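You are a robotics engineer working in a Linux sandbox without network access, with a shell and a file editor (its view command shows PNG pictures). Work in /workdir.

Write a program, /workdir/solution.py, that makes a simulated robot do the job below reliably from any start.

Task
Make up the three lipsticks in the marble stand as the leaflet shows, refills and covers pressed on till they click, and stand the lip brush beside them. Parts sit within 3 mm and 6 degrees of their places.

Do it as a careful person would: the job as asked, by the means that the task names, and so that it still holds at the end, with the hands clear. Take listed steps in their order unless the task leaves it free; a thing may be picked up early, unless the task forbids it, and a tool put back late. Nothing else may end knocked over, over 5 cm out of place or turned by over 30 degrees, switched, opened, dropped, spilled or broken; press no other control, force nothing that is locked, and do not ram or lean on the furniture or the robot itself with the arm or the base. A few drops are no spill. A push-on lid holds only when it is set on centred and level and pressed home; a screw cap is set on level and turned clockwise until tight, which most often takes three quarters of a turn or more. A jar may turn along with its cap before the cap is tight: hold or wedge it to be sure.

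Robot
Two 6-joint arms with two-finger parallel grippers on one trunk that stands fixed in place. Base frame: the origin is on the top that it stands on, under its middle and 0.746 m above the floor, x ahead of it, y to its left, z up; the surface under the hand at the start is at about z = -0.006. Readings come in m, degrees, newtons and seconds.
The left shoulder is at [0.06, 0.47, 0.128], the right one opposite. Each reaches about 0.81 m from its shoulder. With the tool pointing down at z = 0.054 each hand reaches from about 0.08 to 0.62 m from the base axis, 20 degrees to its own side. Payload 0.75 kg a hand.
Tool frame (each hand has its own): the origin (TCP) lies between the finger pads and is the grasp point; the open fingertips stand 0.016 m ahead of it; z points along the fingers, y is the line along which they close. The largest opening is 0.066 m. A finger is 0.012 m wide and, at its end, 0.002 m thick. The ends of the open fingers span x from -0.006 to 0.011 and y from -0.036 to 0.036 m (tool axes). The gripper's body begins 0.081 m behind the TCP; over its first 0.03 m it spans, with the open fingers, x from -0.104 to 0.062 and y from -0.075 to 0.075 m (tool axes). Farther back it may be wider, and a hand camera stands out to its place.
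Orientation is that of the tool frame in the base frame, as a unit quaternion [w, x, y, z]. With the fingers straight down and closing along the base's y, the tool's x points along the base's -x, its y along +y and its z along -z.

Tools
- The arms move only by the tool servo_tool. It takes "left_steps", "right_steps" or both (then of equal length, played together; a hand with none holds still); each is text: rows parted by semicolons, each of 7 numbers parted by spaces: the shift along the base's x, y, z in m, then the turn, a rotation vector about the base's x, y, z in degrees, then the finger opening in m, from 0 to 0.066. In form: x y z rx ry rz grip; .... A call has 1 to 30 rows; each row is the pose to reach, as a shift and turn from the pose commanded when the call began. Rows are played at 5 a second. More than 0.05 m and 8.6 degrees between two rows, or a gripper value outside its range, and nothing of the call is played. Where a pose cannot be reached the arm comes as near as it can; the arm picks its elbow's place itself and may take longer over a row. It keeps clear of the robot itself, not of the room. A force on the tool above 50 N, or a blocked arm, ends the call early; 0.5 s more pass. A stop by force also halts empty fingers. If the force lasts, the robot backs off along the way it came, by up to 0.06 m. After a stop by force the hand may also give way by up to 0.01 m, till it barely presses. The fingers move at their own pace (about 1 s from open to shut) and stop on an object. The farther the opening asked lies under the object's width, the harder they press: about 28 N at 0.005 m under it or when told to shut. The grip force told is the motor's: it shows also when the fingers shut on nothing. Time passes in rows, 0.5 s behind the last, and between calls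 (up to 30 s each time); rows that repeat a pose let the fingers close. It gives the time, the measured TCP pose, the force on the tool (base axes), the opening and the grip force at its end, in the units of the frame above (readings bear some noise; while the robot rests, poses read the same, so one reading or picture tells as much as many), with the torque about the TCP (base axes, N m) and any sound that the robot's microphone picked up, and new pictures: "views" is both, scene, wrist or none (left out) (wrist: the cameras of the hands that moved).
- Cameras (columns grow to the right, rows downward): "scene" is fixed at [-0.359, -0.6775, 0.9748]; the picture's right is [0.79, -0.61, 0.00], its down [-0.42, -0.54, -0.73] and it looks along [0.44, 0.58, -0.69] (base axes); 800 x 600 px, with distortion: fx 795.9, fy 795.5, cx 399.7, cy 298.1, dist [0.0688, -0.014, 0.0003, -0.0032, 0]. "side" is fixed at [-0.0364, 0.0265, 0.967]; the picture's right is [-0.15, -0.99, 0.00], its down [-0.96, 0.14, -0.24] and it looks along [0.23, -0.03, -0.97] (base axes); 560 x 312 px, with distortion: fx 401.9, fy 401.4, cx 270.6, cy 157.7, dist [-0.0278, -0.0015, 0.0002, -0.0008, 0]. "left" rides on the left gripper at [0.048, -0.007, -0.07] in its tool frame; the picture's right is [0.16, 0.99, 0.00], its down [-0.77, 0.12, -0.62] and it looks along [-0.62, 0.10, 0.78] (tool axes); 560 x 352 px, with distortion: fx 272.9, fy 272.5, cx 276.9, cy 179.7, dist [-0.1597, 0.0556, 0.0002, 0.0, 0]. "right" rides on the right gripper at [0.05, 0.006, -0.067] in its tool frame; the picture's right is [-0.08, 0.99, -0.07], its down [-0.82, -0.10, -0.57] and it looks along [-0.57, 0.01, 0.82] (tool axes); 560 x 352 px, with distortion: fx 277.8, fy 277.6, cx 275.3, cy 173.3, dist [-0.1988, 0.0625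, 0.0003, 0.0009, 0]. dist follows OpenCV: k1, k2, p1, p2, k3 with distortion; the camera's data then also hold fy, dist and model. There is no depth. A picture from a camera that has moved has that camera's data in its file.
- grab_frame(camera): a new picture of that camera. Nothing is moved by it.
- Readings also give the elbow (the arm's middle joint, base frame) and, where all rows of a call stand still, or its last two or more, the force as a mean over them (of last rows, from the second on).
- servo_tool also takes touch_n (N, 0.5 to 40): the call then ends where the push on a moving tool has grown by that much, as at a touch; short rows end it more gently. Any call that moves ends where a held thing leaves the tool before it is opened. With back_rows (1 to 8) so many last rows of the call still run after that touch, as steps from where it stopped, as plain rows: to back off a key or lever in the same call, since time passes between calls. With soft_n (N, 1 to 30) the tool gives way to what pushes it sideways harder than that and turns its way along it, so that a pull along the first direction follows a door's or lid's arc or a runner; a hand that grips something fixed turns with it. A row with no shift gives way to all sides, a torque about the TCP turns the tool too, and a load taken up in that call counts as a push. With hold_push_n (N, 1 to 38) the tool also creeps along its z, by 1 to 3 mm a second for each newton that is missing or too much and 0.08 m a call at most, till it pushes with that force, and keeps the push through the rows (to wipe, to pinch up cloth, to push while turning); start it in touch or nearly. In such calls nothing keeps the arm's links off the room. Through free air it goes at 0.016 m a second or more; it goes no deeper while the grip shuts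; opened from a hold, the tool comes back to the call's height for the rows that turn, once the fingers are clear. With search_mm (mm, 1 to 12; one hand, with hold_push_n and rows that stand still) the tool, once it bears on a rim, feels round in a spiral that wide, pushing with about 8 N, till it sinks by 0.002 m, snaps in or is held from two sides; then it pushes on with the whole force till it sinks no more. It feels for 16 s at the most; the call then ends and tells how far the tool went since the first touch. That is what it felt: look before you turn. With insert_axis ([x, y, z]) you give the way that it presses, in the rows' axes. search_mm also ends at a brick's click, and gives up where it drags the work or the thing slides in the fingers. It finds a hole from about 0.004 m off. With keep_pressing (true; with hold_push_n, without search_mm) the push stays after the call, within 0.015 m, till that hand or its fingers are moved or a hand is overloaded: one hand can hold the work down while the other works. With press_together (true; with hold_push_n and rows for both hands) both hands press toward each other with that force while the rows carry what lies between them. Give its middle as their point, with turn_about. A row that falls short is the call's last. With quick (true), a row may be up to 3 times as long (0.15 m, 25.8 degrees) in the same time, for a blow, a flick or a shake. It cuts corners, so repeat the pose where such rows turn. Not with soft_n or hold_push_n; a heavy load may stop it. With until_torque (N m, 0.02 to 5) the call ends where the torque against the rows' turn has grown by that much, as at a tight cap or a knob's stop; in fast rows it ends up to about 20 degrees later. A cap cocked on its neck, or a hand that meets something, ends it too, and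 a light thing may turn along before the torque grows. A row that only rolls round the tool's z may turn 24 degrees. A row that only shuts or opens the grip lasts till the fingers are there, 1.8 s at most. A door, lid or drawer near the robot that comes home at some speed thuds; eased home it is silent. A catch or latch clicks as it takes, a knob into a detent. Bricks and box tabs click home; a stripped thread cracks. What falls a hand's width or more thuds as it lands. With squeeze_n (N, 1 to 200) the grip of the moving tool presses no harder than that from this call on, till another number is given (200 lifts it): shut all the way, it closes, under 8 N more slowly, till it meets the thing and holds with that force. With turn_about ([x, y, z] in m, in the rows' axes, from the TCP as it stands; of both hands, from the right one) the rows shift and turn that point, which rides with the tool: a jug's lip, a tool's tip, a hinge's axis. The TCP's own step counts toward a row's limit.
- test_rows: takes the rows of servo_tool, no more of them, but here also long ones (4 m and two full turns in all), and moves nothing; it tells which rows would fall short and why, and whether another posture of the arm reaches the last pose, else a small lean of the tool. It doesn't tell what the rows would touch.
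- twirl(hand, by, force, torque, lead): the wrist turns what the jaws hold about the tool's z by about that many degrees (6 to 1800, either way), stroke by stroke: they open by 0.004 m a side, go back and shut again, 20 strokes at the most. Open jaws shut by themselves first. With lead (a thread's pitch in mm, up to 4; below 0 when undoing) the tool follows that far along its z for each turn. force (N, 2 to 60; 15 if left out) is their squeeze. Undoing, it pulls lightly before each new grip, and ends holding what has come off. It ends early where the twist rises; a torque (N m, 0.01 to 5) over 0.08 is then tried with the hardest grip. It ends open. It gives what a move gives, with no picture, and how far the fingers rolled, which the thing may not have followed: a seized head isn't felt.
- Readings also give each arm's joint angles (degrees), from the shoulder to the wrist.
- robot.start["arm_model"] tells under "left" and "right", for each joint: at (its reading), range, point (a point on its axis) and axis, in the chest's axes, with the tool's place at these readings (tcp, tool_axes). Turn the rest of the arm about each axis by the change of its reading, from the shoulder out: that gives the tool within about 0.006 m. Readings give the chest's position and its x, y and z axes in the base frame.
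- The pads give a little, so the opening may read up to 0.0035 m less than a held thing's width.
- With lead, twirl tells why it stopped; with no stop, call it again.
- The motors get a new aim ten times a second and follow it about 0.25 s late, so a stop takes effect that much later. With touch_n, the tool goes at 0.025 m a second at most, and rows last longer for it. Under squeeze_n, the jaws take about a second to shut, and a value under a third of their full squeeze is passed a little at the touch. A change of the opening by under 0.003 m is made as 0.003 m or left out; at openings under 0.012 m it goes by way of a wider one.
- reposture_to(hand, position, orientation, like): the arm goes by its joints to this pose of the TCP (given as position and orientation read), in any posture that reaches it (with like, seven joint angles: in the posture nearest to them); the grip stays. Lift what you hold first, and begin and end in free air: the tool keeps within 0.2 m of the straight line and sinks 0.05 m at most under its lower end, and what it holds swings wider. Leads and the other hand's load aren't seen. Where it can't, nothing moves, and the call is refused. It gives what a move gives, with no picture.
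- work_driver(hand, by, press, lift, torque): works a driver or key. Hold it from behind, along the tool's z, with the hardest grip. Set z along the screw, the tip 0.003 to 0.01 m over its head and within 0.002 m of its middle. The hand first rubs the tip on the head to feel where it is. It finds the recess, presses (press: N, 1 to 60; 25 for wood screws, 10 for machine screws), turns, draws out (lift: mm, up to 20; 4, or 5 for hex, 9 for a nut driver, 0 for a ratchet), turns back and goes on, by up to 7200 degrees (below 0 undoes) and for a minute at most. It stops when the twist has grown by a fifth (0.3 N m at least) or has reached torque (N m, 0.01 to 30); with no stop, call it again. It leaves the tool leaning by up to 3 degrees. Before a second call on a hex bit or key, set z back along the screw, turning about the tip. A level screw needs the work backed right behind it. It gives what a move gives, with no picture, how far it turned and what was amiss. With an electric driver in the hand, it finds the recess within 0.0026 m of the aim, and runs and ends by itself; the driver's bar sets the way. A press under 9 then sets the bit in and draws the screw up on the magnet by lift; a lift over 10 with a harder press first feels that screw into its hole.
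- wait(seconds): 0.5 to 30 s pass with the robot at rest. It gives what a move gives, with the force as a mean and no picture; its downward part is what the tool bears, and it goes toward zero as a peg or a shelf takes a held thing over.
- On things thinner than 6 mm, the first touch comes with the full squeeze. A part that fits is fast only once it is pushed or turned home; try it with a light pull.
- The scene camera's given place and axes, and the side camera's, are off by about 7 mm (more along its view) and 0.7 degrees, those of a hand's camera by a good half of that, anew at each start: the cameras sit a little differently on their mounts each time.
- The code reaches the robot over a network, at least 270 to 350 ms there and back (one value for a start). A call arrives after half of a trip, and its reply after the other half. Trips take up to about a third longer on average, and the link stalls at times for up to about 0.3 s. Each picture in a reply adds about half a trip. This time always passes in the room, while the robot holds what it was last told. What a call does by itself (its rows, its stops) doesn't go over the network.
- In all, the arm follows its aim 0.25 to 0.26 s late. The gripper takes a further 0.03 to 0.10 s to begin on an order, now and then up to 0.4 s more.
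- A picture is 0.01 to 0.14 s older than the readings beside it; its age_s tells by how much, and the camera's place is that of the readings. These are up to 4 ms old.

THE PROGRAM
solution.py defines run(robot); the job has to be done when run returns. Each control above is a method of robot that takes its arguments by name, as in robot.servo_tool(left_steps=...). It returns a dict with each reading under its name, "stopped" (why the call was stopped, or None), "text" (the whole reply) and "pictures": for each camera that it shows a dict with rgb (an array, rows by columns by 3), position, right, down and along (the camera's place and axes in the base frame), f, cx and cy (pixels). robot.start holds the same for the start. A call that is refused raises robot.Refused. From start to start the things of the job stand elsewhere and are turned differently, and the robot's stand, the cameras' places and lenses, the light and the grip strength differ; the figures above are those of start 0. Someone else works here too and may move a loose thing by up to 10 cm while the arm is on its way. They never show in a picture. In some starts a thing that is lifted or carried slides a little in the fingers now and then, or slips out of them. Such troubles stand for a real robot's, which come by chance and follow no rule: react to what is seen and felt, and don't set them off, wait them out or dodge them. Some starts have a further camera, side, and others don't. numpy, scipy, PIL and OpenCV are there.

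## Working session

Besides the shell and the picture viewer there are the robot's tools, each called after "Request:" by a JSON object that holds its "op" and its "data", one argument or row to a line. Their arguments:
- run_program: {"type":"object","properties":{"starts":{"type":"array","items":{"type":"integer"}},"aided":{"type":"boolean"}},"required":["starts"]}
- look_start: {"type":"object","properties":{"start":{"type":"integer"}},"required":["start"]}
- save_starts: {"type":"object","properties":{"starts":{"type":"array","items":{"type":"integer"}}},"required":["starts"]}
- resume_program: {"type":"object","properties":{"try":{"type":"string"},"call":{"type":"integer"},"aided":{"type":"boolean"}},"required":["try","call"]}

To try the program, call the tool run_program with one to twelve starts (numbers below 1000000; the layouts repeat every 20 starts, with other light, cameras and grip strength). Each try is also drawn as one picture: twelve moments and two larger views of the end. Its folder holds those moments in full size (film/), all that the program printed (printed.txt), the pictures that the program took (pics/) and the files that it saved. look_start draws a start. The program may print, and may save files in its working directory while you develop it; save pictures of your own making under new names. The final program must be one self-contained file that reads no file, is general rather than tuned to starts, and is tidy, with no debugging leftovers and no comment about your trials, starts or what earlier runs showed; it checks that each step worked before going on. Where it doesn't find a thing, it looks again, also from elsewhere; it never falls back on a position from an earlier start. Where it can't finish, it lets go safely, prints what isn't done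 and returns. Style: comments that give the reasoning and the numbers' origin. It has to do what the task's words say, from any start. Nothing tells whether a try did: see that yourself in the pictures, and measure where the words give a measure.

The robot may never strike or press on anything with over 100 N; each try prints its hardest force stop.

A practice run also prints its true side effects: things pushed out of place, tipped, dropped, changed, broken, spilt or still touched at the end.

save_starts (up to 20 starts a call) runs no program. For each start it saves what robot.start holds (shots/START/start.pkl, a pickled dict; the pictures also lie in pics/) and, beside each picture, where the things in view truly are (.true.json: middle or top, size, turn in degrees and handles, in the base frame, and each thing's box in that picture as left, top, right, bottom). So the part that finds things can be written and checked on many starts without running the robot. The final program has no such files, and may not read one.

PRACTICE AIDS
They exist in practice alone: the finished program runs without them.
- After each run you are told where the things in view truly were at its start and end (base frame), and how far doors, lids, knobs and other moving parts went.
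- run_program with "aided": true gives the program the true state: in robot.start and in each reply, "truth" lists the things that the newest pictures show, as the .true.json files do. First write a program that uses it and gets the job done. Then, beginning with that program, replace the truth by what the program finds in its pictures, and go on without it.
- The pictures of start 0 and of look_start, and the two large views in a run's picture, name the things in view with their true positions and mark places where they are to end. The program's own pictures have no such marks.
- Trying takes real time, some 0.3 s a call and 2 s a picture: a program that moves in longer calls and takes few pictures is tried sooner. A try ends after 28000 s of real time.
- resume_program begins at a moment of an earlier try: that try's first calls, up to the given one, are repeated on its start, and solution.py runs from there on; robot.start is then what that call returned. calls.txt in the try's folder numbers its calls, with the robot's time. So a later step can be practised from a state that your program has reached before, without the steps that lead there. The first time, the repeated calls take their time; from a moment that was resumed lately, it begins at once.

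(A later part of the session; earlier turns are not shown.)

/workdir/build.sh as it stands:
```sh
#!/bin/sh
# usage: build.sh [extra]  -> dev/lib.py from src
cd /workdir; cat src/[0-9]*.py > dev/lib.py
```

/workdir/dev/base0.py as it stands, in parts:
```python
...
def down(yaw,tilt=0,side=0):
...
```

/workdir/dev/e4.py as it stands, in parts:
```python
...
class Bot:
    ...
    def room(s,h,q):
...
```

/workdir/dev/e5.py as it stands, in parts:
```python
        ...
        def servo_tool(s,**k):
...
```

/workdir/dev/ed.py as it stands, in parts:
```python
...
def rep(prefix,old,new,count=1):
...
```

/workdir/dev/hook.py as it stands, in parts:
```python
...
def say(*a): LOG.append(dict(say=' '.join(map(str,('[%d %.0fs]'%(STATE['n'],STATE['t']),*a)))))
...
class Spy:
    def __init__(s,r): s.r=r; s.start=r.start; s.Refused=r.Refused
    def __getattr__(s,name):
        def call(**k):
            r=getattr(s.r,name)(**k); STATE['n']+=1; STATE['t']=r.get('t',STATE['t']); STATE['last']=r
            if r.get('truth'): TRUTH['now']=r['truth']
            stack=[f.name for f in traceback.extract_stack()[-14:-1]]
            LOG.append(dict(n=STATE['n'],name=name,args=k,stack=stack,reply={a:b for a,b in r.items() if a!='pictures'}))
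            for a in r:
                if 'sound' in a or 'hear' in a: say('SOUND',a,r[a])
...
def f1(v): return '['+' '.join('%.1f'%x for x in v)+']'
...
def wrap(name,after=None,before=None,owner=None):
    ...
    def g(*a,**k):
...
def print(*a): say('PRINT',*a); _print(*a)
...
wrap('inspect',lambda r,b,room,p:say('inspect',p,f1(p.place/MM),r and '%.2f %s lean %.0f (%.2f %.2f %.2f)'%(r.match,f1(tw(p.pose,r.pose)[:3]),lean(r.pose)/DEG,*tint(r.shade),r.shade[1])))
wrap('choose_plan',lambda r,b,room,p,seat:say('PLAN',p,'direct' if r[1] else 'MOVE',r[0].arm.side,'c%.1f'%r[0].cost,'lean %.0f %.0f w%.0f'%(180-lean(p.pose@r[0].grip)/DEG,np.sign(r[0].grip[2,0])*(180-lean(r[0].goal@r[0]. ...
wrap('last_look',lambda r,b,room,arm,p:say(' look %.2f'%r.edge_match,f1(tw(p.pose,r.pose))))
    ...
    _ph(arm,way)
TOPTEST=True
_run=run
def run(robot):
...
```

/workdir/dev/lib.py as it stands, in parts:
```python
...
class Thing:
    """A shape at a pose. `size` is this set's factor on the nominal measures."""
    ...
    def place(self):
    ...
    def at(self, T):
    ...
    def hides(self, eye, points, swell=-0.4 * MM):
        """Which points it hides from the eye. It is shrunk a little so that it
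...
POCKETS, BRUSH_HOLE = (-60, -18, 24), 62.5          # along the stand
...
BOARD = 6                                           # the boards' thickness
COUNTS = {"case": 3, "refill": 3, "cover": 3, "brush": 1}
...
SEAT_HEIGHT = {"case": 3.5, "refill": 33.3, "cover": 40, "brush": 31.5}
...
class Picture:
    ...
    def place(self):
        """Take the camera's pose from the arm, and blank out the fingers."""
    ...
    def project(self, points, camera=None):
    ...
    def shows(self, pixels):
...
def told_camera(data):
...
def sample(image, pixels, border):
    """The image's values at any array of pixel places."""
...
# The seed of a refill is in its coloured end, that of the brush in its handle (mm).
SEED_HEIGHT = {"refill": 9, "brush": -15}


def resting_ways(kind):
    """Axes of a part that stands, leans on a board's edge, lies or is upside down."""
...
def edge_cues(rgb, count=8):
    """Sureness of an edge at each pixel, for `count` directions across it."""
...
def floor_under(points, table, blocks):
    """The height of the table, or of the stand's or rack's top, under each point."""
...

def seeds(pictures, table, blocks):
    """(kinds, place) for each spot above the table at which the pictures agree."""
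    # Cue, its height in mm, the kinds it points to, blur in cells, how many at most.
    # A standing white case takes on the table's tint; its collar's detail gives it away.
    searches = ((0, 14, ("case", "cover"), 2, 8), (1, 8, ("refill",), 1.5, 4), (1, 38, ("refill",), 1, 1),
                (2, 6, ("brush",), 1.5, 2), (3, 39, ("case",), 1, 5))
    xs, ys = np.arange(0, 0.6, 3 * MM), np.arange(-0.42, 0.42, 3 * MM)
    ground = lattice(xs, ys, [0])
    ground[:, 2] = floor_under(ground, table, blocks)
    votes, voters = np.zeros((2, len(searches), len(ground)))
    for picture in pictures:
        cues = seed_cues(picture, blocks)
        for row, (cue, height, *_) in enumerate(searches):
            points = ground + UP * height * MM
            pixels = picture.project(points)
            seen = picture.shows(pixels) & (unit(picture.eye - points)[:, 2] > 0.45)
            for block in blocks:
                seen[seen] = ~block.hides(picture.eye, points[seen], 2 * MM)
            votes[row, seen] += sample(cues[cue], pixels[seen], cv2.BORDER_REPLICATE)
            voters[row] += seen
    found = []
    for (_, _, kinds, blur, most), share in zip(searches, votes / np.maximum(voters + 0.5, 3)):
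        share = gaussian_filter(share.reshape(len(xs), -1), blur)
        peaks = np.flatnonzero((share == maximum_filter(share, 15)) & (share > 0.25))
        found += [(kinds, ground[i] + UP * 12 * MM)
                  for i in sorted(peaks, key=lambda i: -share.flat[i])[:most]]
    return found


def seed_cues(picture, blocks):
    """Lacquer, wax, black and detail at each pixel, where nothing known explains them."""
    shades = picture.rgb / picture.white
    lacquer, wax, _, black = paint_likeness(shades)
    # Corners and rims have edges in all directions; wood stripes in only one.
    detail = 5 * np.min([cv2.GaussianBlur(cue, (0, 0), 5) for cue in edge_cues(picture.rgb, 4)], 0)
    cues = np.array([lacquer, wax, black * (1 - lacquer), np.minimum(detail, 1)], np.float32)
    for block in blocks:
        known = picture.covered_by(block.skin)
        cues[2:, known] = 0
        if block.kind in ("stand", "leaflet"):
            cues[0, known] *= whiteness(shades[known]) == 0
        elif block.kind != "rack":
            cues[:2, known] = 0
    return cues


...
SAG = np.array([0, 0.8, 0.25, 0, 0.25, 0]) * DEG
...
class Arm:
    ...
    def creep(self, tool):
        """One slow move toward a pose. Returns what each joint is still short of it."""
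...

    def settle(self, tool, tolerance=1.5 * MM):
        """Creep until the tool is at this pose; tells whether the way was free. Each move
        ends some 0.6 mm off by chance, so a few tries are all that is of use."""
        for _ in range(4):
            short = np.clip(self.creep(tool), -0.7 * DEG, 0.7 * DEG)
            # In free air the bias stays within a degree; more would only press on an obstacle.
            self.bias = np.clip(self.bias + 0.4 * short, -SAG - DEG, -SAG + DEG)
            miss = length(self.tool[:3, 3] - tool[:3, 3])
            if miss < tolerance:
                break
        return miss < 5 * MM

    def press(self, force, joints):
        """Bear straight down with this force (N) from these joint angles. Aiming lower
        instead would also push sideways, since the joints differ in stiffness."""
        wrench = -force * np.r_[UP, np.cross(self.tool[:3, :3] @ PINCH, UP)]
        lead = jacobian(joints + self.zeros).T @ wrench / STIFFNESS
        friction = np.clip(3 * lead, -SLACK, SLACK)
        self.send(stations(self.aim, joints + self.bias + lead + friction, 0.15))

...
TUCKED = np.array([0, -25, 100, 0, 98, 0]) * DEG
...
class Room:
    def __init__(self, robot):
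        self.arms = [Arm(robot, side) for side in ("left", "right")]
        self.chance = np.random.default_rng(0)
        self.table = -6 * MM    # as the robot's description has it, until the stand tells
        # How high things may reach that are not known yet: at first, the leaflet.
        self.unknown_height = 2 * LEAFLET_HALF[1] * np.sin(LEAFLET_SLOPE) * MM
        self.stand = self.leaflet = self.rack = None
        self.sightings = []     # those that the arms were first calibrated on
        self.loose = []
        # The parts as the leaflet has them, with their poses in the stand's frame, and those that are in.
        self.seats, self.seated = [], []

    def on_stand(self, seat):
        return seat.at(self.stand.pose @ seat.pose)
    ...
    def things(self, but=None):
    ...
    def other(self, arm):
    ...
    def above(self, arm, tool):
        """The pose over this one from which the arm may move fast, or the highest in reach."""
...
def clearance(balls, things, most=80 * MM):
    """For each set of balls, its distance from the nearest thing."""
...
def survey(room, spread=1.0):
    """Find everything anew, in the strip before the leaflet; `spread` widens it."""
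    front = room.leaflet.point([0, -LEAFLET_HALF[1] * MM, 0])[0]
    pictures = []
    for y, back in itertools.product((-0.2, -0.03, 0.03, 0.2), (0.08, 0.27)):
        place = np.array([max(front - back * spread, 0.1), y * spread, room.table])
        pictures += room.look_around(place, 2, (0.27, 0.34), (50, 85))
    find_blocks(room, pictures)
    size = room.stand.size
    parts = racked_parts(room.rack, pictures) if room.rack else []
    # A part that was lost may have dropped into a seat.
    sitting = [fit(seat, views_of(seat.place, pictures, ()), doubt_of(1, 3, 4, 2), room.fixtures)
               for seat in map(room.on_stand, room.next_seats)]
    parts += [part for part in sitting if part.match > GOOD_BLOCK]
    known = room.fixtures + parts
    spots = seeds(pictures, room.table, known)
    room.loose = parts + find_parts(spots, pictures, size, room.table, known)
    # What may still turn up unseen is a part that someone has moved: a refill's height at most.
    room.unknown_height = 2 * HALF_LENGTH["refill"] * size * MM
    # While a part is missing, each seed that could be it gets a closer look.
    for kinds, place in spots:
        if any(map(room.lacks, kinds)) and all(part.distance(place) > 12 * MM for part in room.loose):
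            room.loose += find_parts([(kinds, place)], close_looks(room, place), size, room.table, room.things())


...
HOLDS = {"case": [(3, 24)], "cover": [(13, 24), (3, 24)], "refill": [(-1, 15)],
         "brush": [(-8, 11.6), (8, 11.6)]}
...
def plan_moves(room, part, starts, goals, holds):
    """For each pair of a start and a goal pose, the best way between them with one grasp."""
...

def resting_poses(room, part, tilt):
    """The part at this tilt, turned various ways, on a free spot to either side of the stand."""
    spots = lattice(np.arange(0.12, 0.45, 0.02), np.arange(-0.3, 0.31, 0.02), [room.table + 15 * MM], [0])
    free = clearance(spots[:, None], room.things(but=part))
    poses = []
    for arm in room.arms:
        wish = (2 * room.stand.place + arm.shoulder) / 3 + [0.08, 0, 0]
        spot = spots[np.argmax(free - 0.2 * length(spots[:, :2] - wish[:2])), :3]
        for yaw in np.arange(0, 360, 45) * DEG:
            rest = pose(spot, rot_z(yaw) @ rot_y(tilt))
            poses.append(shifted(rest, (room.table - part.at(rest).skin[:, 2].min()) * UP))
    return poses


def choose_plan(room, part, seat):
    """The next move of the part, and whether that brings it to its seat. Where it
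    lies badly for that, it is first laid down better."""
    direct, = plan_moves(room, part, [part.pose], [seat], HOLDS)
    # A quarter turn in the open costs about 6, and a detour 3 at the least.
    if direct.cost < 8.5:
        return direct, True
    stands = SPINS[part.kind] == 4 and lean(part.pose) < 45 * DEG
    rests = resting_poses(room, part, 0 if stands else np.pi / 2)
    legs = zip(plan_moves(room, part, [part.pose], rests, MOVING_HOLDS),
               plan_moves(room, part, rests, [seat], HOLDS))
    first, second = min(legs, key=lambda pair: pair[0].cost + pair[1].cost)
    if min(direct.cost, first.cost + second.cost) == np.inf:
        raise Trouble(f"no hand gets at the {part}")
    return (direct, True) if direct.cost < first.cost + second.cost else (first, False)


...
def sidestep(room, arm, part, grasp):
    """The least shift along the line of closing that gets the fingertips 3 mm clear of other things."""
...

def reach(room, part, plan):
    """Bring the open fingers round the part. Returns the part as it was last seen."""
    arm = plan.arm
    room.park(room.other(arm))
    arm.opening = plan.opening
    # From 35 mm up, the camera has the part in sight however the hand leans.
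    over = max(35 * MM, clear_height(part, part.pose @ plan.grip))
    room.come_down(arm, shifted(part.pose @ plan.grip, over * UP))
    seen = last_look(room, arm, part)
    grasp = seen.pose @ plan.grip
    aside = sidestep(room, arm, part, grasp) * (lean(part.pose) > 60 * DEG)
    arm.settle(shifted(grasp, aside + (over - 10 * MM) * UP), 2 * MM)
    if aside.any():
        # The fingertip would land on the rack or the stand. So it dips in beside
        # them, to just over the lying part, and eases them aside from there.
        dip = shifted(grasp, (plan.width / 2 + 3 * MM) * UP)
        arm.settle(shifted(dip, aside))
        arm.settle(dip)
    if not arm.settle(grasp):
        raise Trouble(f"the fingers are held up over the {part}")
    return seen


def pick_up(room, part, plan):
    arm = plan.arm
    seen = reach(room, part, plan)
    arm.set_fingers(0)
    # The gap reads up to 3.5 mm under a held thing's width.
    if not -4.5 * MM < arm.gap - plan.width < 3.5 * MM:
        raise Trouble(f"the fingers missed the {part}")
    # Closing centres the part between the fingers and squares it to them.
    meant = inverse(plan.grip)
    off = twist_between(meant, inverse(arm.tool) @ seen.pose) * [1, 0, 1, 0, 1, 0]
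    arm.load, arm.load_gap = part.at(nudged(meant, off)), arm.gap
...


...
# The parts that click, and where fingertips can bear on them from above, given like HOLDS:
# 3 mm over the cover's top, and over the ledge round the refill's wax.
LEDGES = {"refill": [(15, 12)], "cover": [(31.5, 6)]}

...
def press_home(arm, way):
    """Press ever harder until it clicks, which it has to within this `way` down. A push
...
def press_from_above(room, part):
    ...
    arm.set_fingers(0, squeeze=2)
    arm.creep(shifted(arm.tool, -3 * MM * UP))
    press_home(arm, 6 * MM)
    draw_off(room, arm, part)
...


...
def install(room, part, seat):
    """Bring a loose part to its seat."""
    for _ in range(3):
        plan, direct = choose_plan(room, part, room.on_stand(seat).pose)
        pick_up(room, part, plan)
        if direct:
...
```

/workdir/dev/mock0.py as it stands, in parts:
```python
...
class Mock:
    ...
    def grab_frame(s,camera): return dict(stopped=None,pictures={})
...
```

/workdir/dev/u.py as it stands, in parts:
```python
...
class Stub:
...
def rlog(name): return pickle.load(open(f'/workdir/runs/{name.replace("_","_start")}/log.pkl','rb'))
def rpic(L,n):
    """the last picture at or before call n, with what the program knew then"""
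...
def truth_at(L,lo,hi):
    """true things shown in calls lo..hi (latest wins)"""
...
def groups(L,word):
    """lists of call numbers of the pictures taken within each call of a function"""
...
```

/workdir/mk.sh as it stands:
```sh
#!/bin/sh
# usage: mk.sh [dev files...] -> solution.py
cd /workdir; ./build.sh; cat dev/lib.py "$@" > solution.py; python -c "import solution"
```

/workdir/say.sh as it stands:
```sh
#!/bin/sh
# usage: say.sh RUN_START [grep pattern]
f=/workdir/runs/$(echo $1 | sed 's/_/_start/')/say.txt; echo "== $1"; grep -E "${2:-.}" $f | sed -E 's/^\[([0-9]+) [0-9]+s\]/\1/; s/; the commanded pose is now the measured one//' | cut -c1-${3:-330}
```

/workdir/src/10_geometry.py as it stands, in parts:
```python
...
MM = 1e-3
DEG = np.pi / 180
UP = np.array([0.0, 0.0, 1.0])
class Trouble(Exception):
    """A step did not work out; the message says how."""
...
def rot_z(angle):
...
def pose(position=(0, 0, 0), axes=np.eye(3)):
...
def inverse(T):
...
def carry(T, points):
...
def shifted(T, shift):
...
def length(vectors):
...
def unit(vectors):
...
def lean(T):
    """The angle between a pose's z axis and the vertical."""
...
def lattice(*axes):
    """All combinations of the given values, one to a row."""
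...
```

View /workdir/v/a.png

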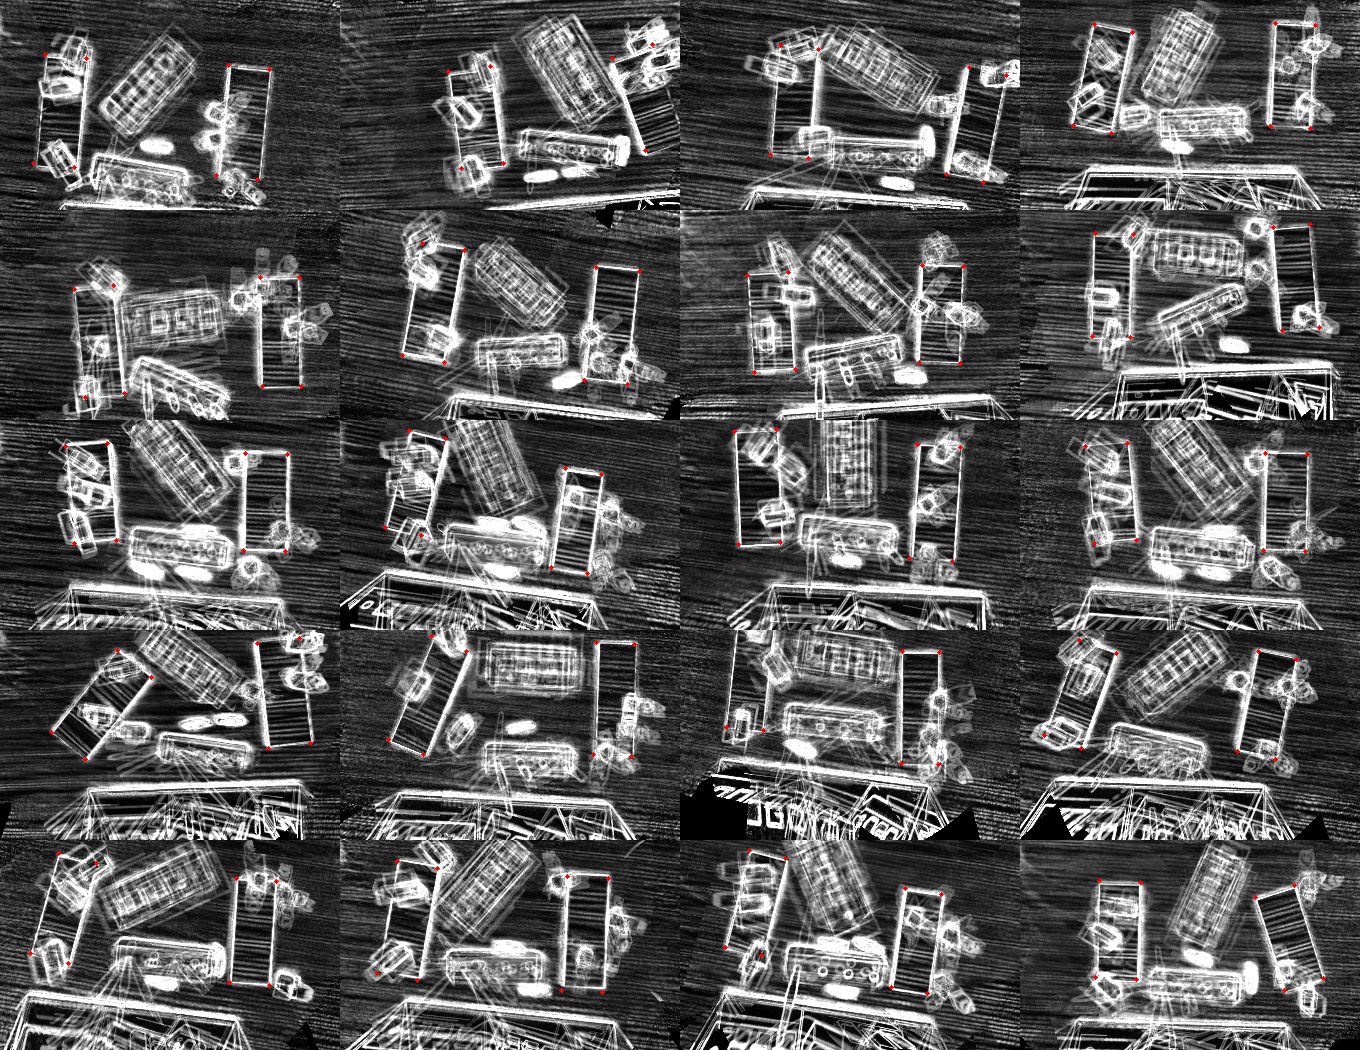

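```bash
cd /workdir/dev && export OMP_NUM_THREADS=1 OPENBLAS_NUM_THREADS=1 && python - <<'E'
from ed import *
block('52','def seeds(','def seed_cues','''def consensus(points, pictures, cues, blocks):
    """The mean of a cue at these points, over the pictures that show them from above."""
    votes, voters = np.zeros((2, len(points)))
    for picture, cue in zip(pictures, cues):
        pixels = picture.project(points)
        seen = picture.shows(pixels) & (unit(picture.eye - points)[:, 2] > 0.45)
        for block in blocks:
            seen[seen] = ~block.hides(picture.eye, points[seen], 2 * MM)
        votes[seen] += sample(cue, pixels[seen], cv2.BORDER_REPLICATE)
        voters += seen
    return votes / np.maximum(voters + 0.5, 3)


def board_rims(pictures, table, blocks):
    """Points on the boards' rims. Those agree on an edge by 0.4 or more, wood stripes by 0.2."""
    points = lattice(*TABLE_GRID, [table + BOARD * MM])
    return points[consensus(points, pictures, [edge_cues(p.rgb, 4).max(0) for p in pictures], blocks) > 0.35]


def seeds(pictures, table, blocks):
    """(kinds, place) for each spot above the table at which the pictures agree."""
    # Cue, its height in mm, the kinds it points to, blur in cells, how many at most.
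    # A standing white case takes on the table's tint; its collar's detail gives it away.
    searches = ((0, 14, ("case", "cover"), 2, 8), (1, 8, ("refill",), 1.5, 4), (1, 38, ("refill",), 1, 1),
                (2, 6, ("brush",), 1.5, 2), (3, 39, ("case",), 1, 5))
    ground = lattice(*TABLE_GRID, [0])
    ground[:, 2] = floor_under(ground, table, blocks)
    cues = np.array([seed_cues(picture, blocks) for picture in pictures])
    found = []
    for cue, height, kinds, blur, most in searches:
        share = consensus(ground + UP * height * MM, pictures, cues[:, cue], blocks)
        share = gaussian_filter(share.reshape(len(TABLE_GRID[0]), -1), blur)
        peaks = np.flatnonzero((share == maximum_filter(share, 15)) & (share > 0.25))
        found += [(kinds, ground[i] + UP * 12 * MM)
                  for i in sorted(peaks, key=lambda i: -share.flat[i])[:most]]
    return found


''')
rep('52','''SEED_HEIGHT = {"refill": 9, "brush": -15}
''','''SEED_HEIGHT = {"refill": 9, "brush": -15}
# As much of the table as the hands reach between the shoulders, in x and y.
TABLE_GRID = np.arange(0, 0.6, 3 * MM), np.arange(-0.42, 0.42, 3 * MM)
''')
rep('65','''        self.loose = []
''','''        self.loose = []
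        self.rims = np.zeros((0, 3))
''')
rep('70','''    spots = seeds(pictures, room.table, known)
''','''    room.rims = board_rims(pictures, room.table, known)
    spots = seeds(pictures, room.table, known)
''')
block('75','def resting_poses','    poses = []','''def resting_poses(room, part, tilt):
    """The part at this tilt, turned various ways, on a free spot to either side of the stand."""
    spots = lattice(np.arange(0.12, 0.45, 0.01), np.arange(-0.3, 0.31, 0.01), [room.table + 15 * MM], [0])
    # On a board's rim a part would lean, and close by it the fingers could not get down.
    free = (clearance(spots[:, None], room.things())
            + 2 * cdist(spots[:, :2], room.rims[:, :2]).min(1, initial=32 * MM))
''')
block('75','def choose_plan','    # A quarter turn in','''def choose_plan(room, part, seat, reluctance=0):
    """The next move of the part, and whether that brings it to its seat. Where it lies
    badly for that, it is first laid down better. `reluctance` counts against the direct way."""
    direct, = plan_moves(room, part, [part.pose], [seat], HOLDS)
    direct.cost += reluctance
''')
rep('90','''    for _ in range(3):
        plan, direct = choose_plan(room, part, room.on_stand(seat).pose)
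''','''    room.tries[seat] += 1
    # A part that has failed twice from where it lies is first laid elsewhere, if it can be.
    for reluctance in (0 if room.tries[seat] % 3 else 50, 0, 0):
        plan, direct = choose_plan(room, part, room.on_stand(seat).pose, reluctance)
''')
rep('65','''        self.seats, self.seated = [], []
''','''        self.seats, self.seated = [], []
        self.tries = Counter()
''')
rep('80','''def reach(room, part, plan):''','''def feel_past_board(arm, grasp, slack):
    """If a finger has landed on a board beside the part, lift it off and have it roll the part
    8 mm away, to one side or else to the other. `slack` is the finger's distance from the part."""
    high = arm.tool[2, 3] - grasp[2, 3]
    for side in (1, -1):
        # In free air the fingers end within 2 mm of the grasp's height.
        if 2.5 * MM < arm.tool[2, 3] - grasp[2, 3] < (BOARD + 2) * MM:
            beside = shifted(grasp, side * (slack + 8 * MM) * grasp[:3, 1] * [1, 1, 0])
            for tool in (shifted(arm.tool, 2 * MM * UP), shifted(beside, (high + 2 * MM) * UP), beside):
                arm.settle(tool)


def reach(room, part, plan):''')
block('80','    aside = sidestep(','def pick_up','''    lying = lean(part.pose) > 60 * DEG
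    aside = sidestep(room, arm, part, grasp) * lying
    arm.settle(shifted(grasp, aside + (over - 10 * MM) * UP), 2 * MM)
    if aside.any():
        # The fingertip would land on the rack or the stand. So it dips in beside
        # them, to just over the lying part, and eases them aside from there.
        dip = shifted(grasp, (plan.width / 2 + 3 * MM) * UP)
        arm.settle(shifted(dip, aside))
        arm.settle(dip)
    arm.settle(grasp)
    if lying:
        feel_past_board(arm, grasp, (plan.opening - plan.width) / 2)
    # Along their line of closing, the fingers gather the part in by themselves.
    if length(carry(inverse(grasp), arm.tool[:3, 3])[::2]) > 5 * MM:
        raise Trouble(f"the fingers are held up over the {part}")
    return seen


''')
block('60','    def settle(','    def press(','''    def settle(self, tool, tolerance=1.5 * MM):
        """Creep until the tool is at this pose, if the way is free. Each move ends
        some 0.6 mm off by chance, so a few tries are all that is of use."""
        for _ in range(4):
            short = np.clip(self.creep(tool), -0.7 * DEG, 0.7 * DEG)
            # In free air the bias stays within a degree; more would only press on an obstacle.
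            self.bias = np.clip(self.bias + 0.4 * short, -SAG - DEG, -SAG + DEG)
            if length(self.tool[:3, 3] - tool[:3, 3]) < tolerance:
                return

''')
rep('85','''# 3 mm over the cover's top, and over the ledge round the refill's wax.
LEDGES = {"refill": [(15, 12)], "cover": [(31.5, 6)]}''','''# the tips shut 5 mm over the ledge round the refill's wax, or over the cover's top.
LEDGES = {"refill": [(17, 12)], "cover": [(34, 6)]}''')
rep('85','''    arm.creep(shifted(arm.tool, -3 * MM * UP))
    press_home(arm, 6 * MM)''','''    arm.creep(shifted(arm.tool, -4 * MM * UP))
    press_home(arm, 6 * MM)''')
E
head -22 ../src/10_geometry.py; grep -n "settle(" ../src/*.py | grep -v "^\S* *arm.settle"
```

```text
import itertools
from contextlib import suppress
from dataclasses import dataclass
from functools import partial

import cv2
import numpy as np
from scipy.ndimage import gaussian_filter, gaussian_filter1d, maximum_filter, maximum_filter1d
from scipy.optimize import least_squares
from scipy.spatial.distance import cdist
from scipy.spatial.transform import Rotation

MM = 1e-3
DEG = np.pi / 180
UP = np.array([0.0, 0.0, 1.0])


class Trouble(Exception):
    """A step did not work out; the message says how."""


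# ---------------------------------------------------------------------------
../src/60_arm.py:133:    def settle(self, tool, tolerance=1.5 * MM):
```

```bash
cd /workdir/dev && export OMP_NUM_THREADS=1 OPENBLAS_NUM_THREADS=1 && sed -i 's/^from contextlib import suppress/from collections import Counter\nfrom contextlib import suppress/' ../src/10_geometry.py && (cd .. && ./build.sh) && cat > t39.py <<'E'
from u import *
import lib,glob,sys,time
from lib import *
from multiprocessing import Pool
def one(run):
    L=rlog(run); g=groups(L,'survey')[0][:16]
    after=[d for d in L if 'pic' in d and d['n']>g[-1] and 'survey' not in d['stack']][0]
    cal={}
    for d in L:
        if 'pic' in d and d['n']>=after['n']: cal.setdefault(d['side'],d['cal'])
    P=[rpic(L,n) for n in g]
    for p in P:
        p.arm.zeros,p.arm.mount,p.arm.foot=cal.get(p.d['side'],p.d['cal'])[:3]; p.place()
    room=Room(Stub(L[0]['start'])); things=[Thing(*t) for t in after['things']]; room.table=after['table']; room.unknown_height=.06
    get=lambda k:next((t for t in things if t.kind==k),None)
    room.stand,room.rack,room.leaflet=map(get,('stand','rack','leaflet')); room.loose=[t for k in COUNTS for t in [t for t in things if t.kind==k][:COUNTS[k]]]
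    for a in room.arms: a.joints=TUCKED.copy()
    t0=time.time(); room.rims=board_rims(P,room.table,room.fixtures); o=run+' %d'%len(room.rims)
    boards=[t for t in truth_at(L,g[0],g[-1]) if 'board' in t['name']]
    def edge(x):
        r=[]
        for b in boards:
            q=abs((x-b['centre'])@rot_z(b['yaw']*DEG))[:2]-np.array(b['size'][:2])/2; r.append(length(np.maximum(q,0))+min(q.max(),0))
        return min(r,key=abs)/MM
    n={}
    for p in list(room.loose):
        i=n[p.kind]=n.get(p.kind,-1)+1
        rel=pose(np.array([BRUSH_HOLE if p.kind=='brush' else POCKETS[i],0,SEAT_HEIGHT[p.kind]])*MM*p.size); goal=room.stand.pose@rel
        d=lambda pl,p:'%s c%.1f'%(pl.arm.side[0],pl.cost)
        try:
            pl,direct=choose_plan(room,p,goal)
            if pl.cost>8.5 or not direct: o+=' |'+p.kind[:2]+' '+d(pl,p)
            if not direct: p.pose=pl.goal; pl,direct=choose_plan(room,p,goal); o+=' >[%d %d e%d] '%(*p.place[:2]/MM,edge(p.place))+d(pl,p)+('' if direct else '!!')
        except Trouble: o+=' |'+p.kind+' NONE'
        room.loose.remove(p); room.seated.append(p.at(rel))
    return o+' %.0fs'%(time.time()-t0)
runs=['013_%d'%s for s in (2,7,10,11,13,15,16,19,21,37)]+['012_%d'%s for s in (0,4,6,8,9,12,14,18)]+['011_5','010_3']
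with Pool(2) as p:
    for o in p.imap(one,runs): print(o)
E
python t39.py
```

```text
013_2 2446 |re r c1.8 >[330 -300 e35] r c5.2 |co r c1.3 >[330 -300 e35] r c4.0 13s
013_7 3132 |re l c5.4 >[140 200 e55] l c5.1 |re l c10.3 14s
013_10 2694 |re l c2.7 >[180 210 e44] l c5.2 |re l c10.8 |co r c1.8 >[310 -189 e37] r c4.2 17s
013_11 2384 |re r c3.2 >[210 -279 e70] r c5.5 |co r c1.4 >[230 -259 e46] r c3.9 15s
013_13 2143 |co r c1.5 >[300 -219 e35] r c4.1 8s
013_15 2456 |re l c1.9 >[250 200 e-32] l c5.7 |co r c1.3 >[280 -239 e40] r c4.0 |co r c1.1 >[280 -239 e40] r c4.1 16s
013_16 2677 |co r c1.4 >[250 -239 e37] r c3.9 9s
013_19 2721 |re l c1.6 >[210 210 e-35] l c5.8 |co r c2.1 >[200 -229 e39] r c5.2 15s
013_21 3429 |re r c2.1 >[220 -259 e58] r c4.8 |re l c9.7 >[210 190 e-40] l c4.9 |re l c6.8 >[210 190 e-40] l c4.9 20s
013_37 3069 |re l c10.2 |re r c7.7 >[230 -300 e64] r c4.7 |re l c4.9 >[140 130 e40] l c5.0 20s
012_0 2320 |re l c8.6 |co r c1.5 >[210 -259 e32] r c3.8 14s
012_4 2529 |re l c1.8 >[230 230 e-42] l c5.4 |co r c1.4 >[160 -199 e50] r c3.9 |co r c1.2 >[180 -199 e37] r c4.7 16s
012_6 2355 |co r c1.5 >[250 -169 e-27] r c4.8 10s
012_8 2370 |re r c3.1 >[170 -269 e34] r c5.0 |co r c1.0 >[170 -269 e34] r c3.9 14s
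012_9 2145 |co r c1.3 >[180 -290 e37] r c4.5 10s
012_12 2476 |re r c3.7 >[220 -290 e33] r c4.8 |re l c4.6 >[240 170 e-37] l c5.1 15s
012_14 2612 |re r c8.1 >[240 -300 e52] r c5.0 11s
012_18 2959 |ca l c1.4 >[130 -99 e34] r c7.1 |re l c2.0 >[230 180 e-36] l c5.4 |re l c2.2 >[230 180 e-36] l c5.4 |co r c1.2 >[130 -99 e34] r c4.2 |co r c1.8 >[130 -99 e34] r c4.2 22smultiprocessing.pool.RemoteTraceback: 
"""
Traceback (most recent call last):
  File "/workdir/dev/t39.py", line 6, in one
    L=rlog(run); g=groups(L,'survey')[0][:16]
  File "/workdir/dev/u.py", line 60, in rlog
    def rlog(name): return pickle.load(open(f'/workdir/runs/{name.replace("_","_start")}/log.pkl','rb'))
                                       ~~~~^^^^^^^^^^^^^^^^^^^^^^^^^^^^^^^^^^^^^^^^^^^^^^^^^^^^^^^^^^^^
FileNotFoundError: [Errno 2] No such file or directory: '/workdir/runs/011_start5/log.pkl'
"""

The above exception was the direct cause of the following exception:

Traceback (most recent call last):
  File "/workdir/dev/t39.py", line 39, in <module>
    for o in p.imap(one,runs): print(o)
             ~~~~~~^^^^^^^^^^
FileNotFoundError: [Errno 2] No such file or directory: '/workdir/runs/011_start5/log.pkl'
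```

```bash
cd /workdir/dev && python - <<'E'
from ed import *
rep('hook.py',"lambda r,b,room,p,seat:say('PLAN'","lambda r,b,room,p,seat,*a:say('PLAN'")
rep('hook.py','''TOPTEST=True
''','''TOPTEST=False
DROPTEST=False
_tv=Room.travel
def _drop(arm,where):
    say('DROP',arm.load,where); arm.robot.servo_tool(**{arm.side+'_steps':'0 0 0 0 0 0 0.04;0 0 0 0 0 0 0.04'})
def _travel(s,arm,goal):
    if 'drops' not in STATE:
        rng=np.random.default_rng(int(arm.robot.start['pictures']['left']['rgb'].sum())); STATE['drops']={k:rng.integers(2) for k in (rng.integers(3),3+rng.integers(3),6+rng.integers(3),9) if rng.random()<.7}
    when=STATE['drops'].pop(len(s.seated),None) if DROPTEST and arm.load else None
    if when==0: _drop(arm,'early')
    _tv(s,arm,goal)
    if when==1: _drop(arm,'late')
Room.travel=_travel
wrap('feel_past_board',lambda r,b,arm,g,*a:b>2*MM and say(' board',f1([b/MM]),f1((arm.tool[:3,3]-g[:3,3])/MM)),lambda arm,g,*a:arm.tool[2,3]-g[2,3])
''')
E
cd .. && ./mk.sh dev/hook.py && python -m pyflakes solution.py 2>/dev/null | head
```

```text
(no output)
```

Request:
{"op": "resume_program", "data": {
  "try": "013_start10",
  "call": 324,
  "aided": true
}}

```text
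start 10: the program ran to its end; ended at 780 s after 0 calls; force stops 0; side effects: none; picture: runs/014_start10/film.png
truly, at the start (base frame, m): marble lipstick stand middle [0.228, 0.058, 0.011], turned 59.0 degrees; lipstick case middle [0.244, 0.283, 0.022], turned -8.0 degrees; lipstick case middle [0.297, 0.177, 0.015], turned -91.0 degrees; lipstick case middle [0.407, 0.225, 0.022], turned -123.0 degrees; lip brush middle [0.388, -0.015, 0.054], turned 58.0 degrees; lipstick refill middle [0.45, 0.095, 0.003], turned -97.0 degrees; lipstick cover middle [0.226, -0.136, 0.014], turned -106.0 degrees; lipstick refill middle [0.393, 0.074, 0.028], turned -90.0 degrees; lipstick cover middle [0.181, -0.096, 0.014], turned 163.0 degrees; lipstick refill middle [0.366, 0.154, 0.003], turned 4.0 degrees; lipstick cover middle [0.356, -0.074, 0.013], turned 85.0 degrees; case board middle [0.33, 0.253, -0.001], turned -102.0 degrees; refill rack middle [0.391, 0.052, 0.006], turned -93.0 degrees; cover board middle [0.284, -0.111, -0.001], turned 85.0 degrees; lipstick leaflet middle [0.574, 0.012, 0.128], turned -94.0 degrees
truly, at the end (base frame, m): marble lipstick stand middle [0.227, 0.06, 0.011], turned 58.0 degrees; lipstick case middle [0.195, 0.007, 0.03], turned 148.0 degrees; lipstick case middle [0.218, 0.043, 0.03], turned -32.0 degrees; lipstick case middle [0.24, 0.08, 0.03], turned -122.0 degrees; lip brush middle [0.388, -0.015, 0.054], turned 58.0 degrees; lipstick refill middle [0.283, 0.214, 0.003], turned -95.0 degrees; lipstick cover middle [0.226, -0.136, 0.014], turned -106.0 degrees; lipstick refill middle [0.393, 0.074, 0.028], turned -90.0 degrees; lipstick cover middle [0.181, -0.096, 0.014], turned 163.0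 degrees; lipstick refill middle [0.366, 0.154, 0.003], turned 4.0 degrees; lipstick cover middle [0.356, -0.074, 0.013], turned 85.0 degrees; case board middle [0.33, 0.253, -0.001], turned -101.0 degrees; refill rack middle [0.391, 0.052, 0.006], turned -93.0 degrees; cover board middle [0.284, -0.111, -0.001], turned 85.0 degrees; lipstick leaflet middle [0.574, 0.012, 0.128], turned -94.0 degrees
^
  File "solution.py", line 2133, in run
    room = Room(robot)
  File "solution.py", line 2186, in _in
    def _in(s,robot): _init(s,robot); STATE['room']=s
                      ~~~~~^^^^^^^^^
  File "solution.py", line 1224, in __init__
    self.arms = [Arm(robot, side) for side in ("left", "right")]
                 ~~~^^^^^^^^^^^^^
  File "solution.py", line 1056, in __init__
    @ told_camera(robot.start["pictures"][side]))
                  ~~~~~~~~~~~~~~~~~~~~~~~^^^^^^
KeyError: 'left'

real 0s
```

```bash
cd /workdir/dev && python - <<'E'
from ed import *
rep('hook.py','''    def __init__(s,r): s.r=r; s.start=r.start; s.Refused=r.Refused
''','''    def __init__(s,r):
        s.r=r; s.start=r.start; s.Refused=r.Refused
        for side in {'left','right'}-set(s.start['pictures']):
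            m=s.start['arm_model'][side]; q=s.start[side+'_orientation']
            now=pose(s.start[side+'_position'],Rotation.from_quat([*q[1:],q[0]]).as_matrix())
            C=pose(np.round(s.start['chest position'],3)+m['tcp'],Rotation.from_matrix(np.transpose(m['tool_axes'])).as_matrix())@inverse(now)@told_camera(r.grab_frame(camera=side)['pictures'][side])
            s.start['pictures'][side]=dict(position=C[:3,3],right=C[:3,0],down=C[:3,1],along=C[:3,2])
''')
E
cd .. && ./mk.sh dev/hook.py
```

```text
(no output)
```

Request:
{"op": "resume_program", "data": {
  "try": "013_start10",
  "call": 324,
  "aided": true
}}

```text
start 10: the program ran to its end; ended at 781 s after 2 calls; force stops 0; side effects: none; picture: runs/015_start10/film.png
truly, at the start (base frame, m): marble lipstick stand middle [0.228, 0.058, 0.011], turned 59.0 degrees; lipstick case middle [0.244, 0.283, 0.022], turned -8.0 degrees; lipstick case middle [0.297, 0.177, 0.015], turned -91.0 degrees; lipstick case middle [0.407, 0.225, 0.022], turned -123.0 degrees; lip brush middle [0.388, -0.015, 0.054], turned 58.0 degrees; lipstick refill middle [0.45, 0.095, 0.003], turned -97.0 degrees; lipstick cover middle [0.226, -0.136, 0.014], turned -106.0 degrees; lipstick refill middle [0.393, 0.074, 0.028], turned -90.0 degrees; lipstick cover middle [0.181, -0.096, 0.014], turned 163.0 degrees; lipstick refill middle [0.366, 0.154, 0.003], turned 4.0 degrees; lipstick cover middle [0.356, -0.074, 0.013], turned 85.0 degrees; case board middle [0.33, 0.253, -0.001], turned -102.0 degrees; refill rack middle [0.391, 0.052, 0.006], turned -93.0 degrees; cover board middle [0.284, -0.111, -0.001], turned 85.0 degrees; lipstick leaflet middle [0.574, 0.012, 0.128], turned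 -94.0 degrees
truly, at the end (base frame, m): marble lipstick stand middle [0.227, 0.06, 0.011], turned 58.0 degrees; lipstick case middle [0.195, 0.007, 0.03], turned 148.0 degrees; lipstick case middle [0.218, 0.043, 0.03], turned -32.0 degrees; lipstick case middle [0.24, 0.08, 0.03], turned -122.0 degrees; lip brush middle [0.388, -0.015, 0.054], turned 58.0 degrees; lipstick refill middle [0.283, 0.214, 0.003], turned -95.0 degrees; lipstick cover middle [0.226, -0.136, 0.014], turned -106.0 degrees; lipstick refill middle [0.393, 0.074, 0.028], turned -90.0 degrees; lipstick cover middle [0.181, -0.096, 0.014], turned 163.0 degrees; lipstick refill middle [0.366, 0.154, 0.003], turned 4.0 degrees; lipstick cover middle [0.356, -0.074, 0.013], turned 85.0 degrees; case board middle [0.33, 0.253, -0.001], turned -101.0 degrees; refill rack middle [0.391, 0.052, 0.006], turned -93.0 degrees; cover board middle [0.284, -0.111, -0.001], turned 85.0 degrees; lipstick leaflet middle [0.574, 0.012, 0.128], turned -94.0 degrees
0, in get_bearings
    room.park(each)
    ~~~~~~~~~^^^^^^
  File "solution.py", line 1319, in park
    self.travel(arm, TUCKED)
    ~~~~~~~~~~~^^^^^^^^^^^^^
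  File "solution.py", line 2246, in _travel
    rng=np.random.default_rng(int(arm.robot.start['pictures']['left']['rgb'].sum())); STATE['drops']={k:rng.integers(2) for k in (rng.integers(3),3+rng.integers(3),6+rng.integers(3),9) if rng.random()<.7}
                                  ~~~~~~~~~~~~~~~~~~~~~~~~~~~~~~~~~~~^^^^^^^
KeyError: 'rgb'

real 1s
```

```bash
cd /workdir/dev && python - <<'E'
from ed import *
rep('hook.py',"int(arm.robot.start['pictures']['left']['rgb'].sum())","int(1e5*np.abs(arm.robot.start['pictures']['left']['position']).sum())")
E
cd .. && ./mk.sh dev/hook.py
```

```text
(no output)
```

Request:
{"op": "resume_program", "data": {
  "try": "013_start10",
  "call": 324,
  "aided": true
}}

```text
start 10: the program ran to its end; ended at 2613 s after 866 calls; force stops 0; side effects: none; picture: runs/016_start10/film.png
truly, at the start (base frame, m): marble lipstick stand middle [0.228, 0.058, 0.011], turned 59.0 degrees; lipstick case middle [0.244, 0.283, 0.022], turned -8.0 degrees; lipstick case middle [0.297, 0.177, 0.015], turned -91.0 degrees; lipstick case middle [0.407, 0.225, 0.022], turned -123.0 degrees; lip brush middle [0.388, -0.015, 0.054], turned 58.0 degrees; lipstick refill middle [0.45, 0.095, 0.003], turned -97.0 degrees; lipstick cover middle [0.226, -0.136, 0.014], turned -106.0 degrees; lipstick refill middle [0.393, 0.074, 0.028], turned -90.0 degrees; lipstick cover middle [0.181, -0.096, 0.014], turned 163.0 degrees; lipstick refill middle [0.366, 0.154, 0.003], turned 4.0 degrees; lipstick cover middle [0.356, -0.074, 0.013], turned 85.0 degrees; case board middle [0.33, 0.253, -0.001], turned -102.0 degrees; refill rack middle [0.391, 0.052, 0.006], turned -93.0 degrees; cover board middle [0.284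, -0.111, -0.001], turned 85.0 degrees; lipstick leaflet middle [0.574, 0.012, 0.128], turned -94.0 degrees
truly, at the end (base frame, m): marble lipstick stand middle [0.227, 0.059, 0.011], turned 57.0 degrees; lipstick case middle [0.194, 0.008, 0.03], turned -33.0 degrees; lipstick case middle [0.217, 0.044, 0.03], turned 147.0 degrees; lipstick case middle [0.24, 0.08, 0.03], turned 57.0 degrees; lip brush middle [0.262, 0.113, 0.058], turned -64.0 degrees; lipstick cover middle [0.194, 0.008, 0.067], turned 146.0 degrees; lipstick refill middle [0.217, 0.044, 0.06], turned 73.0 degrees; lipstick cover middle [0.217, 0.044, 0.067], turned 57.0 degrees; lipstick refill middle [0.24, 0.08, 0.06], turned 147.0 degrees; lipstick cover middle [0.24, 0.08, 0.067], turned -34.0 degrees; case board middle [0.331, 0.26, -0.001], turned -103.0 degrees
Setback: a case is not to be seen.
The three lipsticks are made up, and the brush stands beside them.
real 1297s
```

```bash
cd /workdir && ./say.sh 016_10 'PLAN|PRINT|SURVEY|board|gap' 160; cd dev; n=$(grep board ../runs/016_start10/say.txt | head -1 | sed 's/\[\([0-9]*\).*/\1/'); python calls.py 016_10 $((n-24)) $((n+2))
```

```text
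== 016_10
111 SURVEY stand 0.62 leaf 0.73 rack 0.56 re 0.82 br 0.86 co 0.79 re 0.75 re 0.74 co 0.70 co 0.62 ca 0.45 co 0.31
131 PRINT Setback: a case is not to be seen.
177 SURVEY stand 0.67 leaf 0.72 rack 0.67 re 0.84 br 0.81 ca 0.71 ca 0.72 ca 0.75 co 0.77 re 0.76 re 0.76 co 0.75 co 0.67
199 PLAN teal case direct left c3.1 lean 0 -0 w24
210  gap 23.8 of 24.3
236 PLAN navy case direct left c3.3 lean 0 -0 w24
244  gap 23.9 of 24.3
268 PLAN white case direct left c3.2 lean 0 -0 w24
276  gap 23.9 of 24.3
328 PLAN purple refill direct left c10.9 lean 40 50 w15
339  gap 13.9 of 15.2
361  press True gap 13.9 [0.7 -0.7 1.0]F5 P[0.6 -1.0 0.0]F11
369 PLAN red refill direct left c5.3 lean 50 40 w15
398  board [4.5] [-1.2 -13.9 -0.5]
401  gap 13.7 of 15.2
460  press True gap 13.7 [0.3 -0.3 1.2]F2 P[0.5 -0.8 0.8]F11 P[-0.2 -0.3 -0.1]F14
468 PLAN pink refill direct left c1.6 lean 0 -0 w15
483  gap 13.7 of 15.2
505  press True gap 13.7 [-0.3 -0.1 0.9]F1 P[-0.4 0.3 0.1]F9 P[-0.7 1.2 -1.3]F12
537 PLAN teal cover MOVE right c1.9 lean 3 10 w24
548  gap 23.2 of 24.3
565 PLAN teal cover direct right c4.2 lean 40 -50 w24
575  gap 23.7 of 24.3
611  press False gap 23.5 [0.5 1.0 1.4]F7 P[0.6 1.0 1.4]F9 P[0.5 1.0 1.3]F11 P[0.5 1.0 1.2]F15 P[0.1 1.4 -0.9]F17 P[0.1 0.7 -3.8]F18
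633  press True gap 0.6 [0.0 0.0 0.0]F10 P[0.0 0.0 -0.1]F13 P[-0.1 0.2 -0.3]F17 P[-0.5 0.8 -0.5]F19 P[-0.5 0.9 -0.6]F23 P[-0.5 0.7 -0.6]F25 P[-1.1 1.2 -1.5]F26
639 PLAN navy cover direct left c5.6 lean 40 50 w24
651  gap 23.4 of 24.3
689  press False gap 23.7 [0.3 -1.0 1.9]F5 P[0.6 -1.3 1.3]F10 P[0.5 -1.6 1.2]F14 P[0.4 -1.8 1.1]F15 P[0.7 -1.8 0.3]F18 P[-0.4 -1.2 -3.5]F18
716  press True gap 0.0 [0.0 0.0 0.0]F2 P[-0.1 0.0 -0.4]F12 P[-0.1 0.3 -0.5]F12 P[-0.5 0.7 -0.5]F15 P[-0.4 0.5 -0.5]F19 P[-0.5 0.9 -0.7]F20 P[-0.2 0.6 -2.0]F26
720 PLAN white cover direct left c8.3 lean 20 70 w24
733  gap 23.2 of 24.3
765  press False gap 23.7 [0.3 -1.0 1.2]F9 P[0.4 -1.7 0.8]F12 P[0.4 -2.3 0.9]F17 P[0.5 -2.4 -2.0]F16 P[0.7 -1.9 -5.8]F18
788  press True gap 0.0 [0.0 0.0 0.0]F10 P[-0.5 0.8 0.1]F13 P[-0.5 0.8 0.0]F15 P[-0.7 0.6 -0.1]F18 P[-0.7 0.6 -0.2]F20 P[-0.6 0.5 -0.4]F25 P[-0.9 1.2 -1.2]F27
803 PLAN black brush direct left c2.1 lean 10 10 w12
818  gap 11.2 of 11.7
856 PRINT The three lipsticks are made up, and the brush stands beside them.
374 grab_frame left
375 1676 l ['reach', 'settle', 'creep'] 6 tool [274.3 214.   37.6] lead [-0.  -0.   0.2  0.3 -0.  -0.2] F [ 0.5 -0.7  2. ] gap 26.9   
376 1679 l ['reach', 'settle', 'creep'] 7 tool [275.3 212.1  18.4] lead [-0.2  0.7  0.2 -0.2 -0.5 -1.5] F [ 0.2  1.9 15.3] gap 26.9   
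377 1680 l ['reach', 'settle', 'creep'] 4 tool [275.2 211.8  18.4] lead [ 0.   0.9  0.3 -0.6 -0.7 -1.6] F [ 0.2  2.2 16.8] gap 26.9   
378 1682 l ['reach', 'settle', 'creep'] 4 tool [275.4 211.9  18.4] lead [ 0.2  1.   0.5 -0.6 -0.9 -1.8] F [ 0.   0.7 18.5] gap 26.9   
379 1684 l ['reach', 'settle', 'creep'] 4 tool [275.5 211.5  18.3] lead [ 0.2  1.1  0.6 -0.8 -1.1 -1.5] F [-0.4  1.3 21.9] gap 26.9   
380 1685 l ['feel_past_board', 'settle', 'creep'] 3 tool [274.7 213.4  18.9] lead [ 0.  -0.6  0.1  0.3 -0.6 -1. ] F [-0.3  0.2  4.6] gap 26.9   
381 1686 l ['feel_past_board', 'settle', 'creep'] 2 tool [274.6 212.9  19.1] lead [ 0.1  0.1  0.1  0.7 -0.4 -0.7] F [0.6 0.2 4.3] gap 26.9   
382 1688 l ['feel_past_board', 'settle', 'creep'] 3 tool [274.5 211.8  18.8] lead [ 0.1  0.   0.1  0.6 -0.2 -0.2] F [0.1 0.5 2.9] gap 26.9   
383 1690 l ['feel_past_board', 'settle', 'creep'] 3 tool [274.5 210.9  19.2] lead [ 0.  -0.6  0.   0.4  0.1 -0.5] F [-0.7 -4.  -1.2] gap 26.9   
384 1692 l ['feel_past_board', 'settle', 'creep'] 5 tool [272.8 228.   19.1] lead [ 0.6 -0.7 -0.  -0.5 -0.3  0.1] F [-0.2 -4.8 -0.8] gap 27.2   
385 1693 l ['feel_past_board', 'settle', 'creep'] 3 tool [275.3 229.6  19.2] lead [ 0.1 -0.8 -0.4  0.2  0.1 -0.5] F [-0.2  1.1 -1.7] gap 27.0   
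386 1694 l ['feel_past_board', 'settle', 'creep'] 3 tool [278.  227.5  18. ] lead [-0.1  1.1  0.4 -0.3 -0.7 -1.8] F [ 0.6 -0.1 19.2] gap 27.0   
387 1696 l ['feel_past_board', 'settle', 'creep'] 4 tool [277.7 227.4  17.8] lead [-0.1  1.2  0.5 -0.8 -1.3 -2.1] F [-0.4  1.2 23.5] gap 27.0   
388 1698 l ['feel_past_board', 'settle', 'creep'] 4 tool [276.6 226.7  17.9] lead [-0.   1.4  0.6 -0.6 -1.3 -2.3] F [ 0.8  1.3 23.8] gap 27.0   
389 1699 l ['feel_past_board', 'settle', 'creep'] 4 tool [276.1 226.2  18. ] lead [ 0.1  1.6  0.7 -0.6 -1.3 -2.4] F [ 0.  -0.4 22. ] gap 26.9   
390 1701 l ['feel_past_board', 'settle', 'creep'] 3 tool [274.6 226.9  18.7] lead [ 0.1 -0.4  0.1 -0.1 -0.5 -0.9] F [ 1.  -1.9  4.4] gap 26.9   
391 1702 l ['feel_past_board', 'settle', 'creep'] 2 tool [275.5 225.6  18.5] lead [ 0.2  0.7  0.1  0.3 -0.6 -1.4] F [ 0.   2.4 13.4] gap 26.9   
392 1703 l ['feel_past_board', 'settle', 'creep'] 2 tool [274.7 228.2  18.9] lead [ 0.3 -0.6  0.5  0.8 -0.5 -1.4] F [ 0.5 -3.5 -0.1] gap 26.9   
393 1705 l ['feel_past_board', 'settle', 'creep'] 2 tool [275.5 227.1  18.7] lead [ 0.2  0.8 -0.2  0.5 -0.4 -1.3] F [-1.2  1.9  9.2] gap 26.9   
394 1707 l ['feel_past_board', 'settle', 'creep'] 7 tool [270.5 205.   13.3] lead [-0.1  0.2 -0.8  0.1  0.3 -0. ] F [-0.9  3.2  0.9] gap 26.9   
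395 1709 l ['feel_past_board', 'settle', 'creep'] 4 tool [271.2 201.4  18.3] lead [-0.  -1.  -0.4  1.   0.2 -0.7] F [-0.3  0.7 -3.3] gap 26.9   
396 1710 l ['feel_past_board', 'settle', 'creep'] 3 tool [272.4 199.5  20. ] lead [ 0.1 -0.2 -0.   0.4  0.2 -0.4] F [-0.2 -1.3  1.3] gap 26.9   
397 1712 l ['feel_past_board', 'settle', 'creep'] 4 tool [271.5 201.7  12.5] lead [ 0.3  0.5  0.1  0.4 -0.1 -0.2] F [-3.4  2.9 11.4] gap 26.5   
398 1713 l ['feel_past_board', 'settle', 'creep'] 3 tool [272.6 200.8  13.2] lead [ 0.3 -1.1 -0.4  0.4 -0.2 -0.2] F [-0.9 -0.6 -2.1] gap 26.9   
399 1715 l ['install', 'pick_up', 'set_fingers'] 2 tool [272.7 200.8  13.2] lead [ 0.2 -1.1 -0.4  0.4 -0.1 -0.2] F [ 0.1  0.9 -0.8] gap 13.7   
400 1717 l ['install', 'pick_up', 'creep'] 7 tool [274.  215.2  36.2] lead [ 0.1 -0.8  0.2  0.7  0.2 -1. ] F [ 0.1 -3.2 -2.9] gap 13.7   
```

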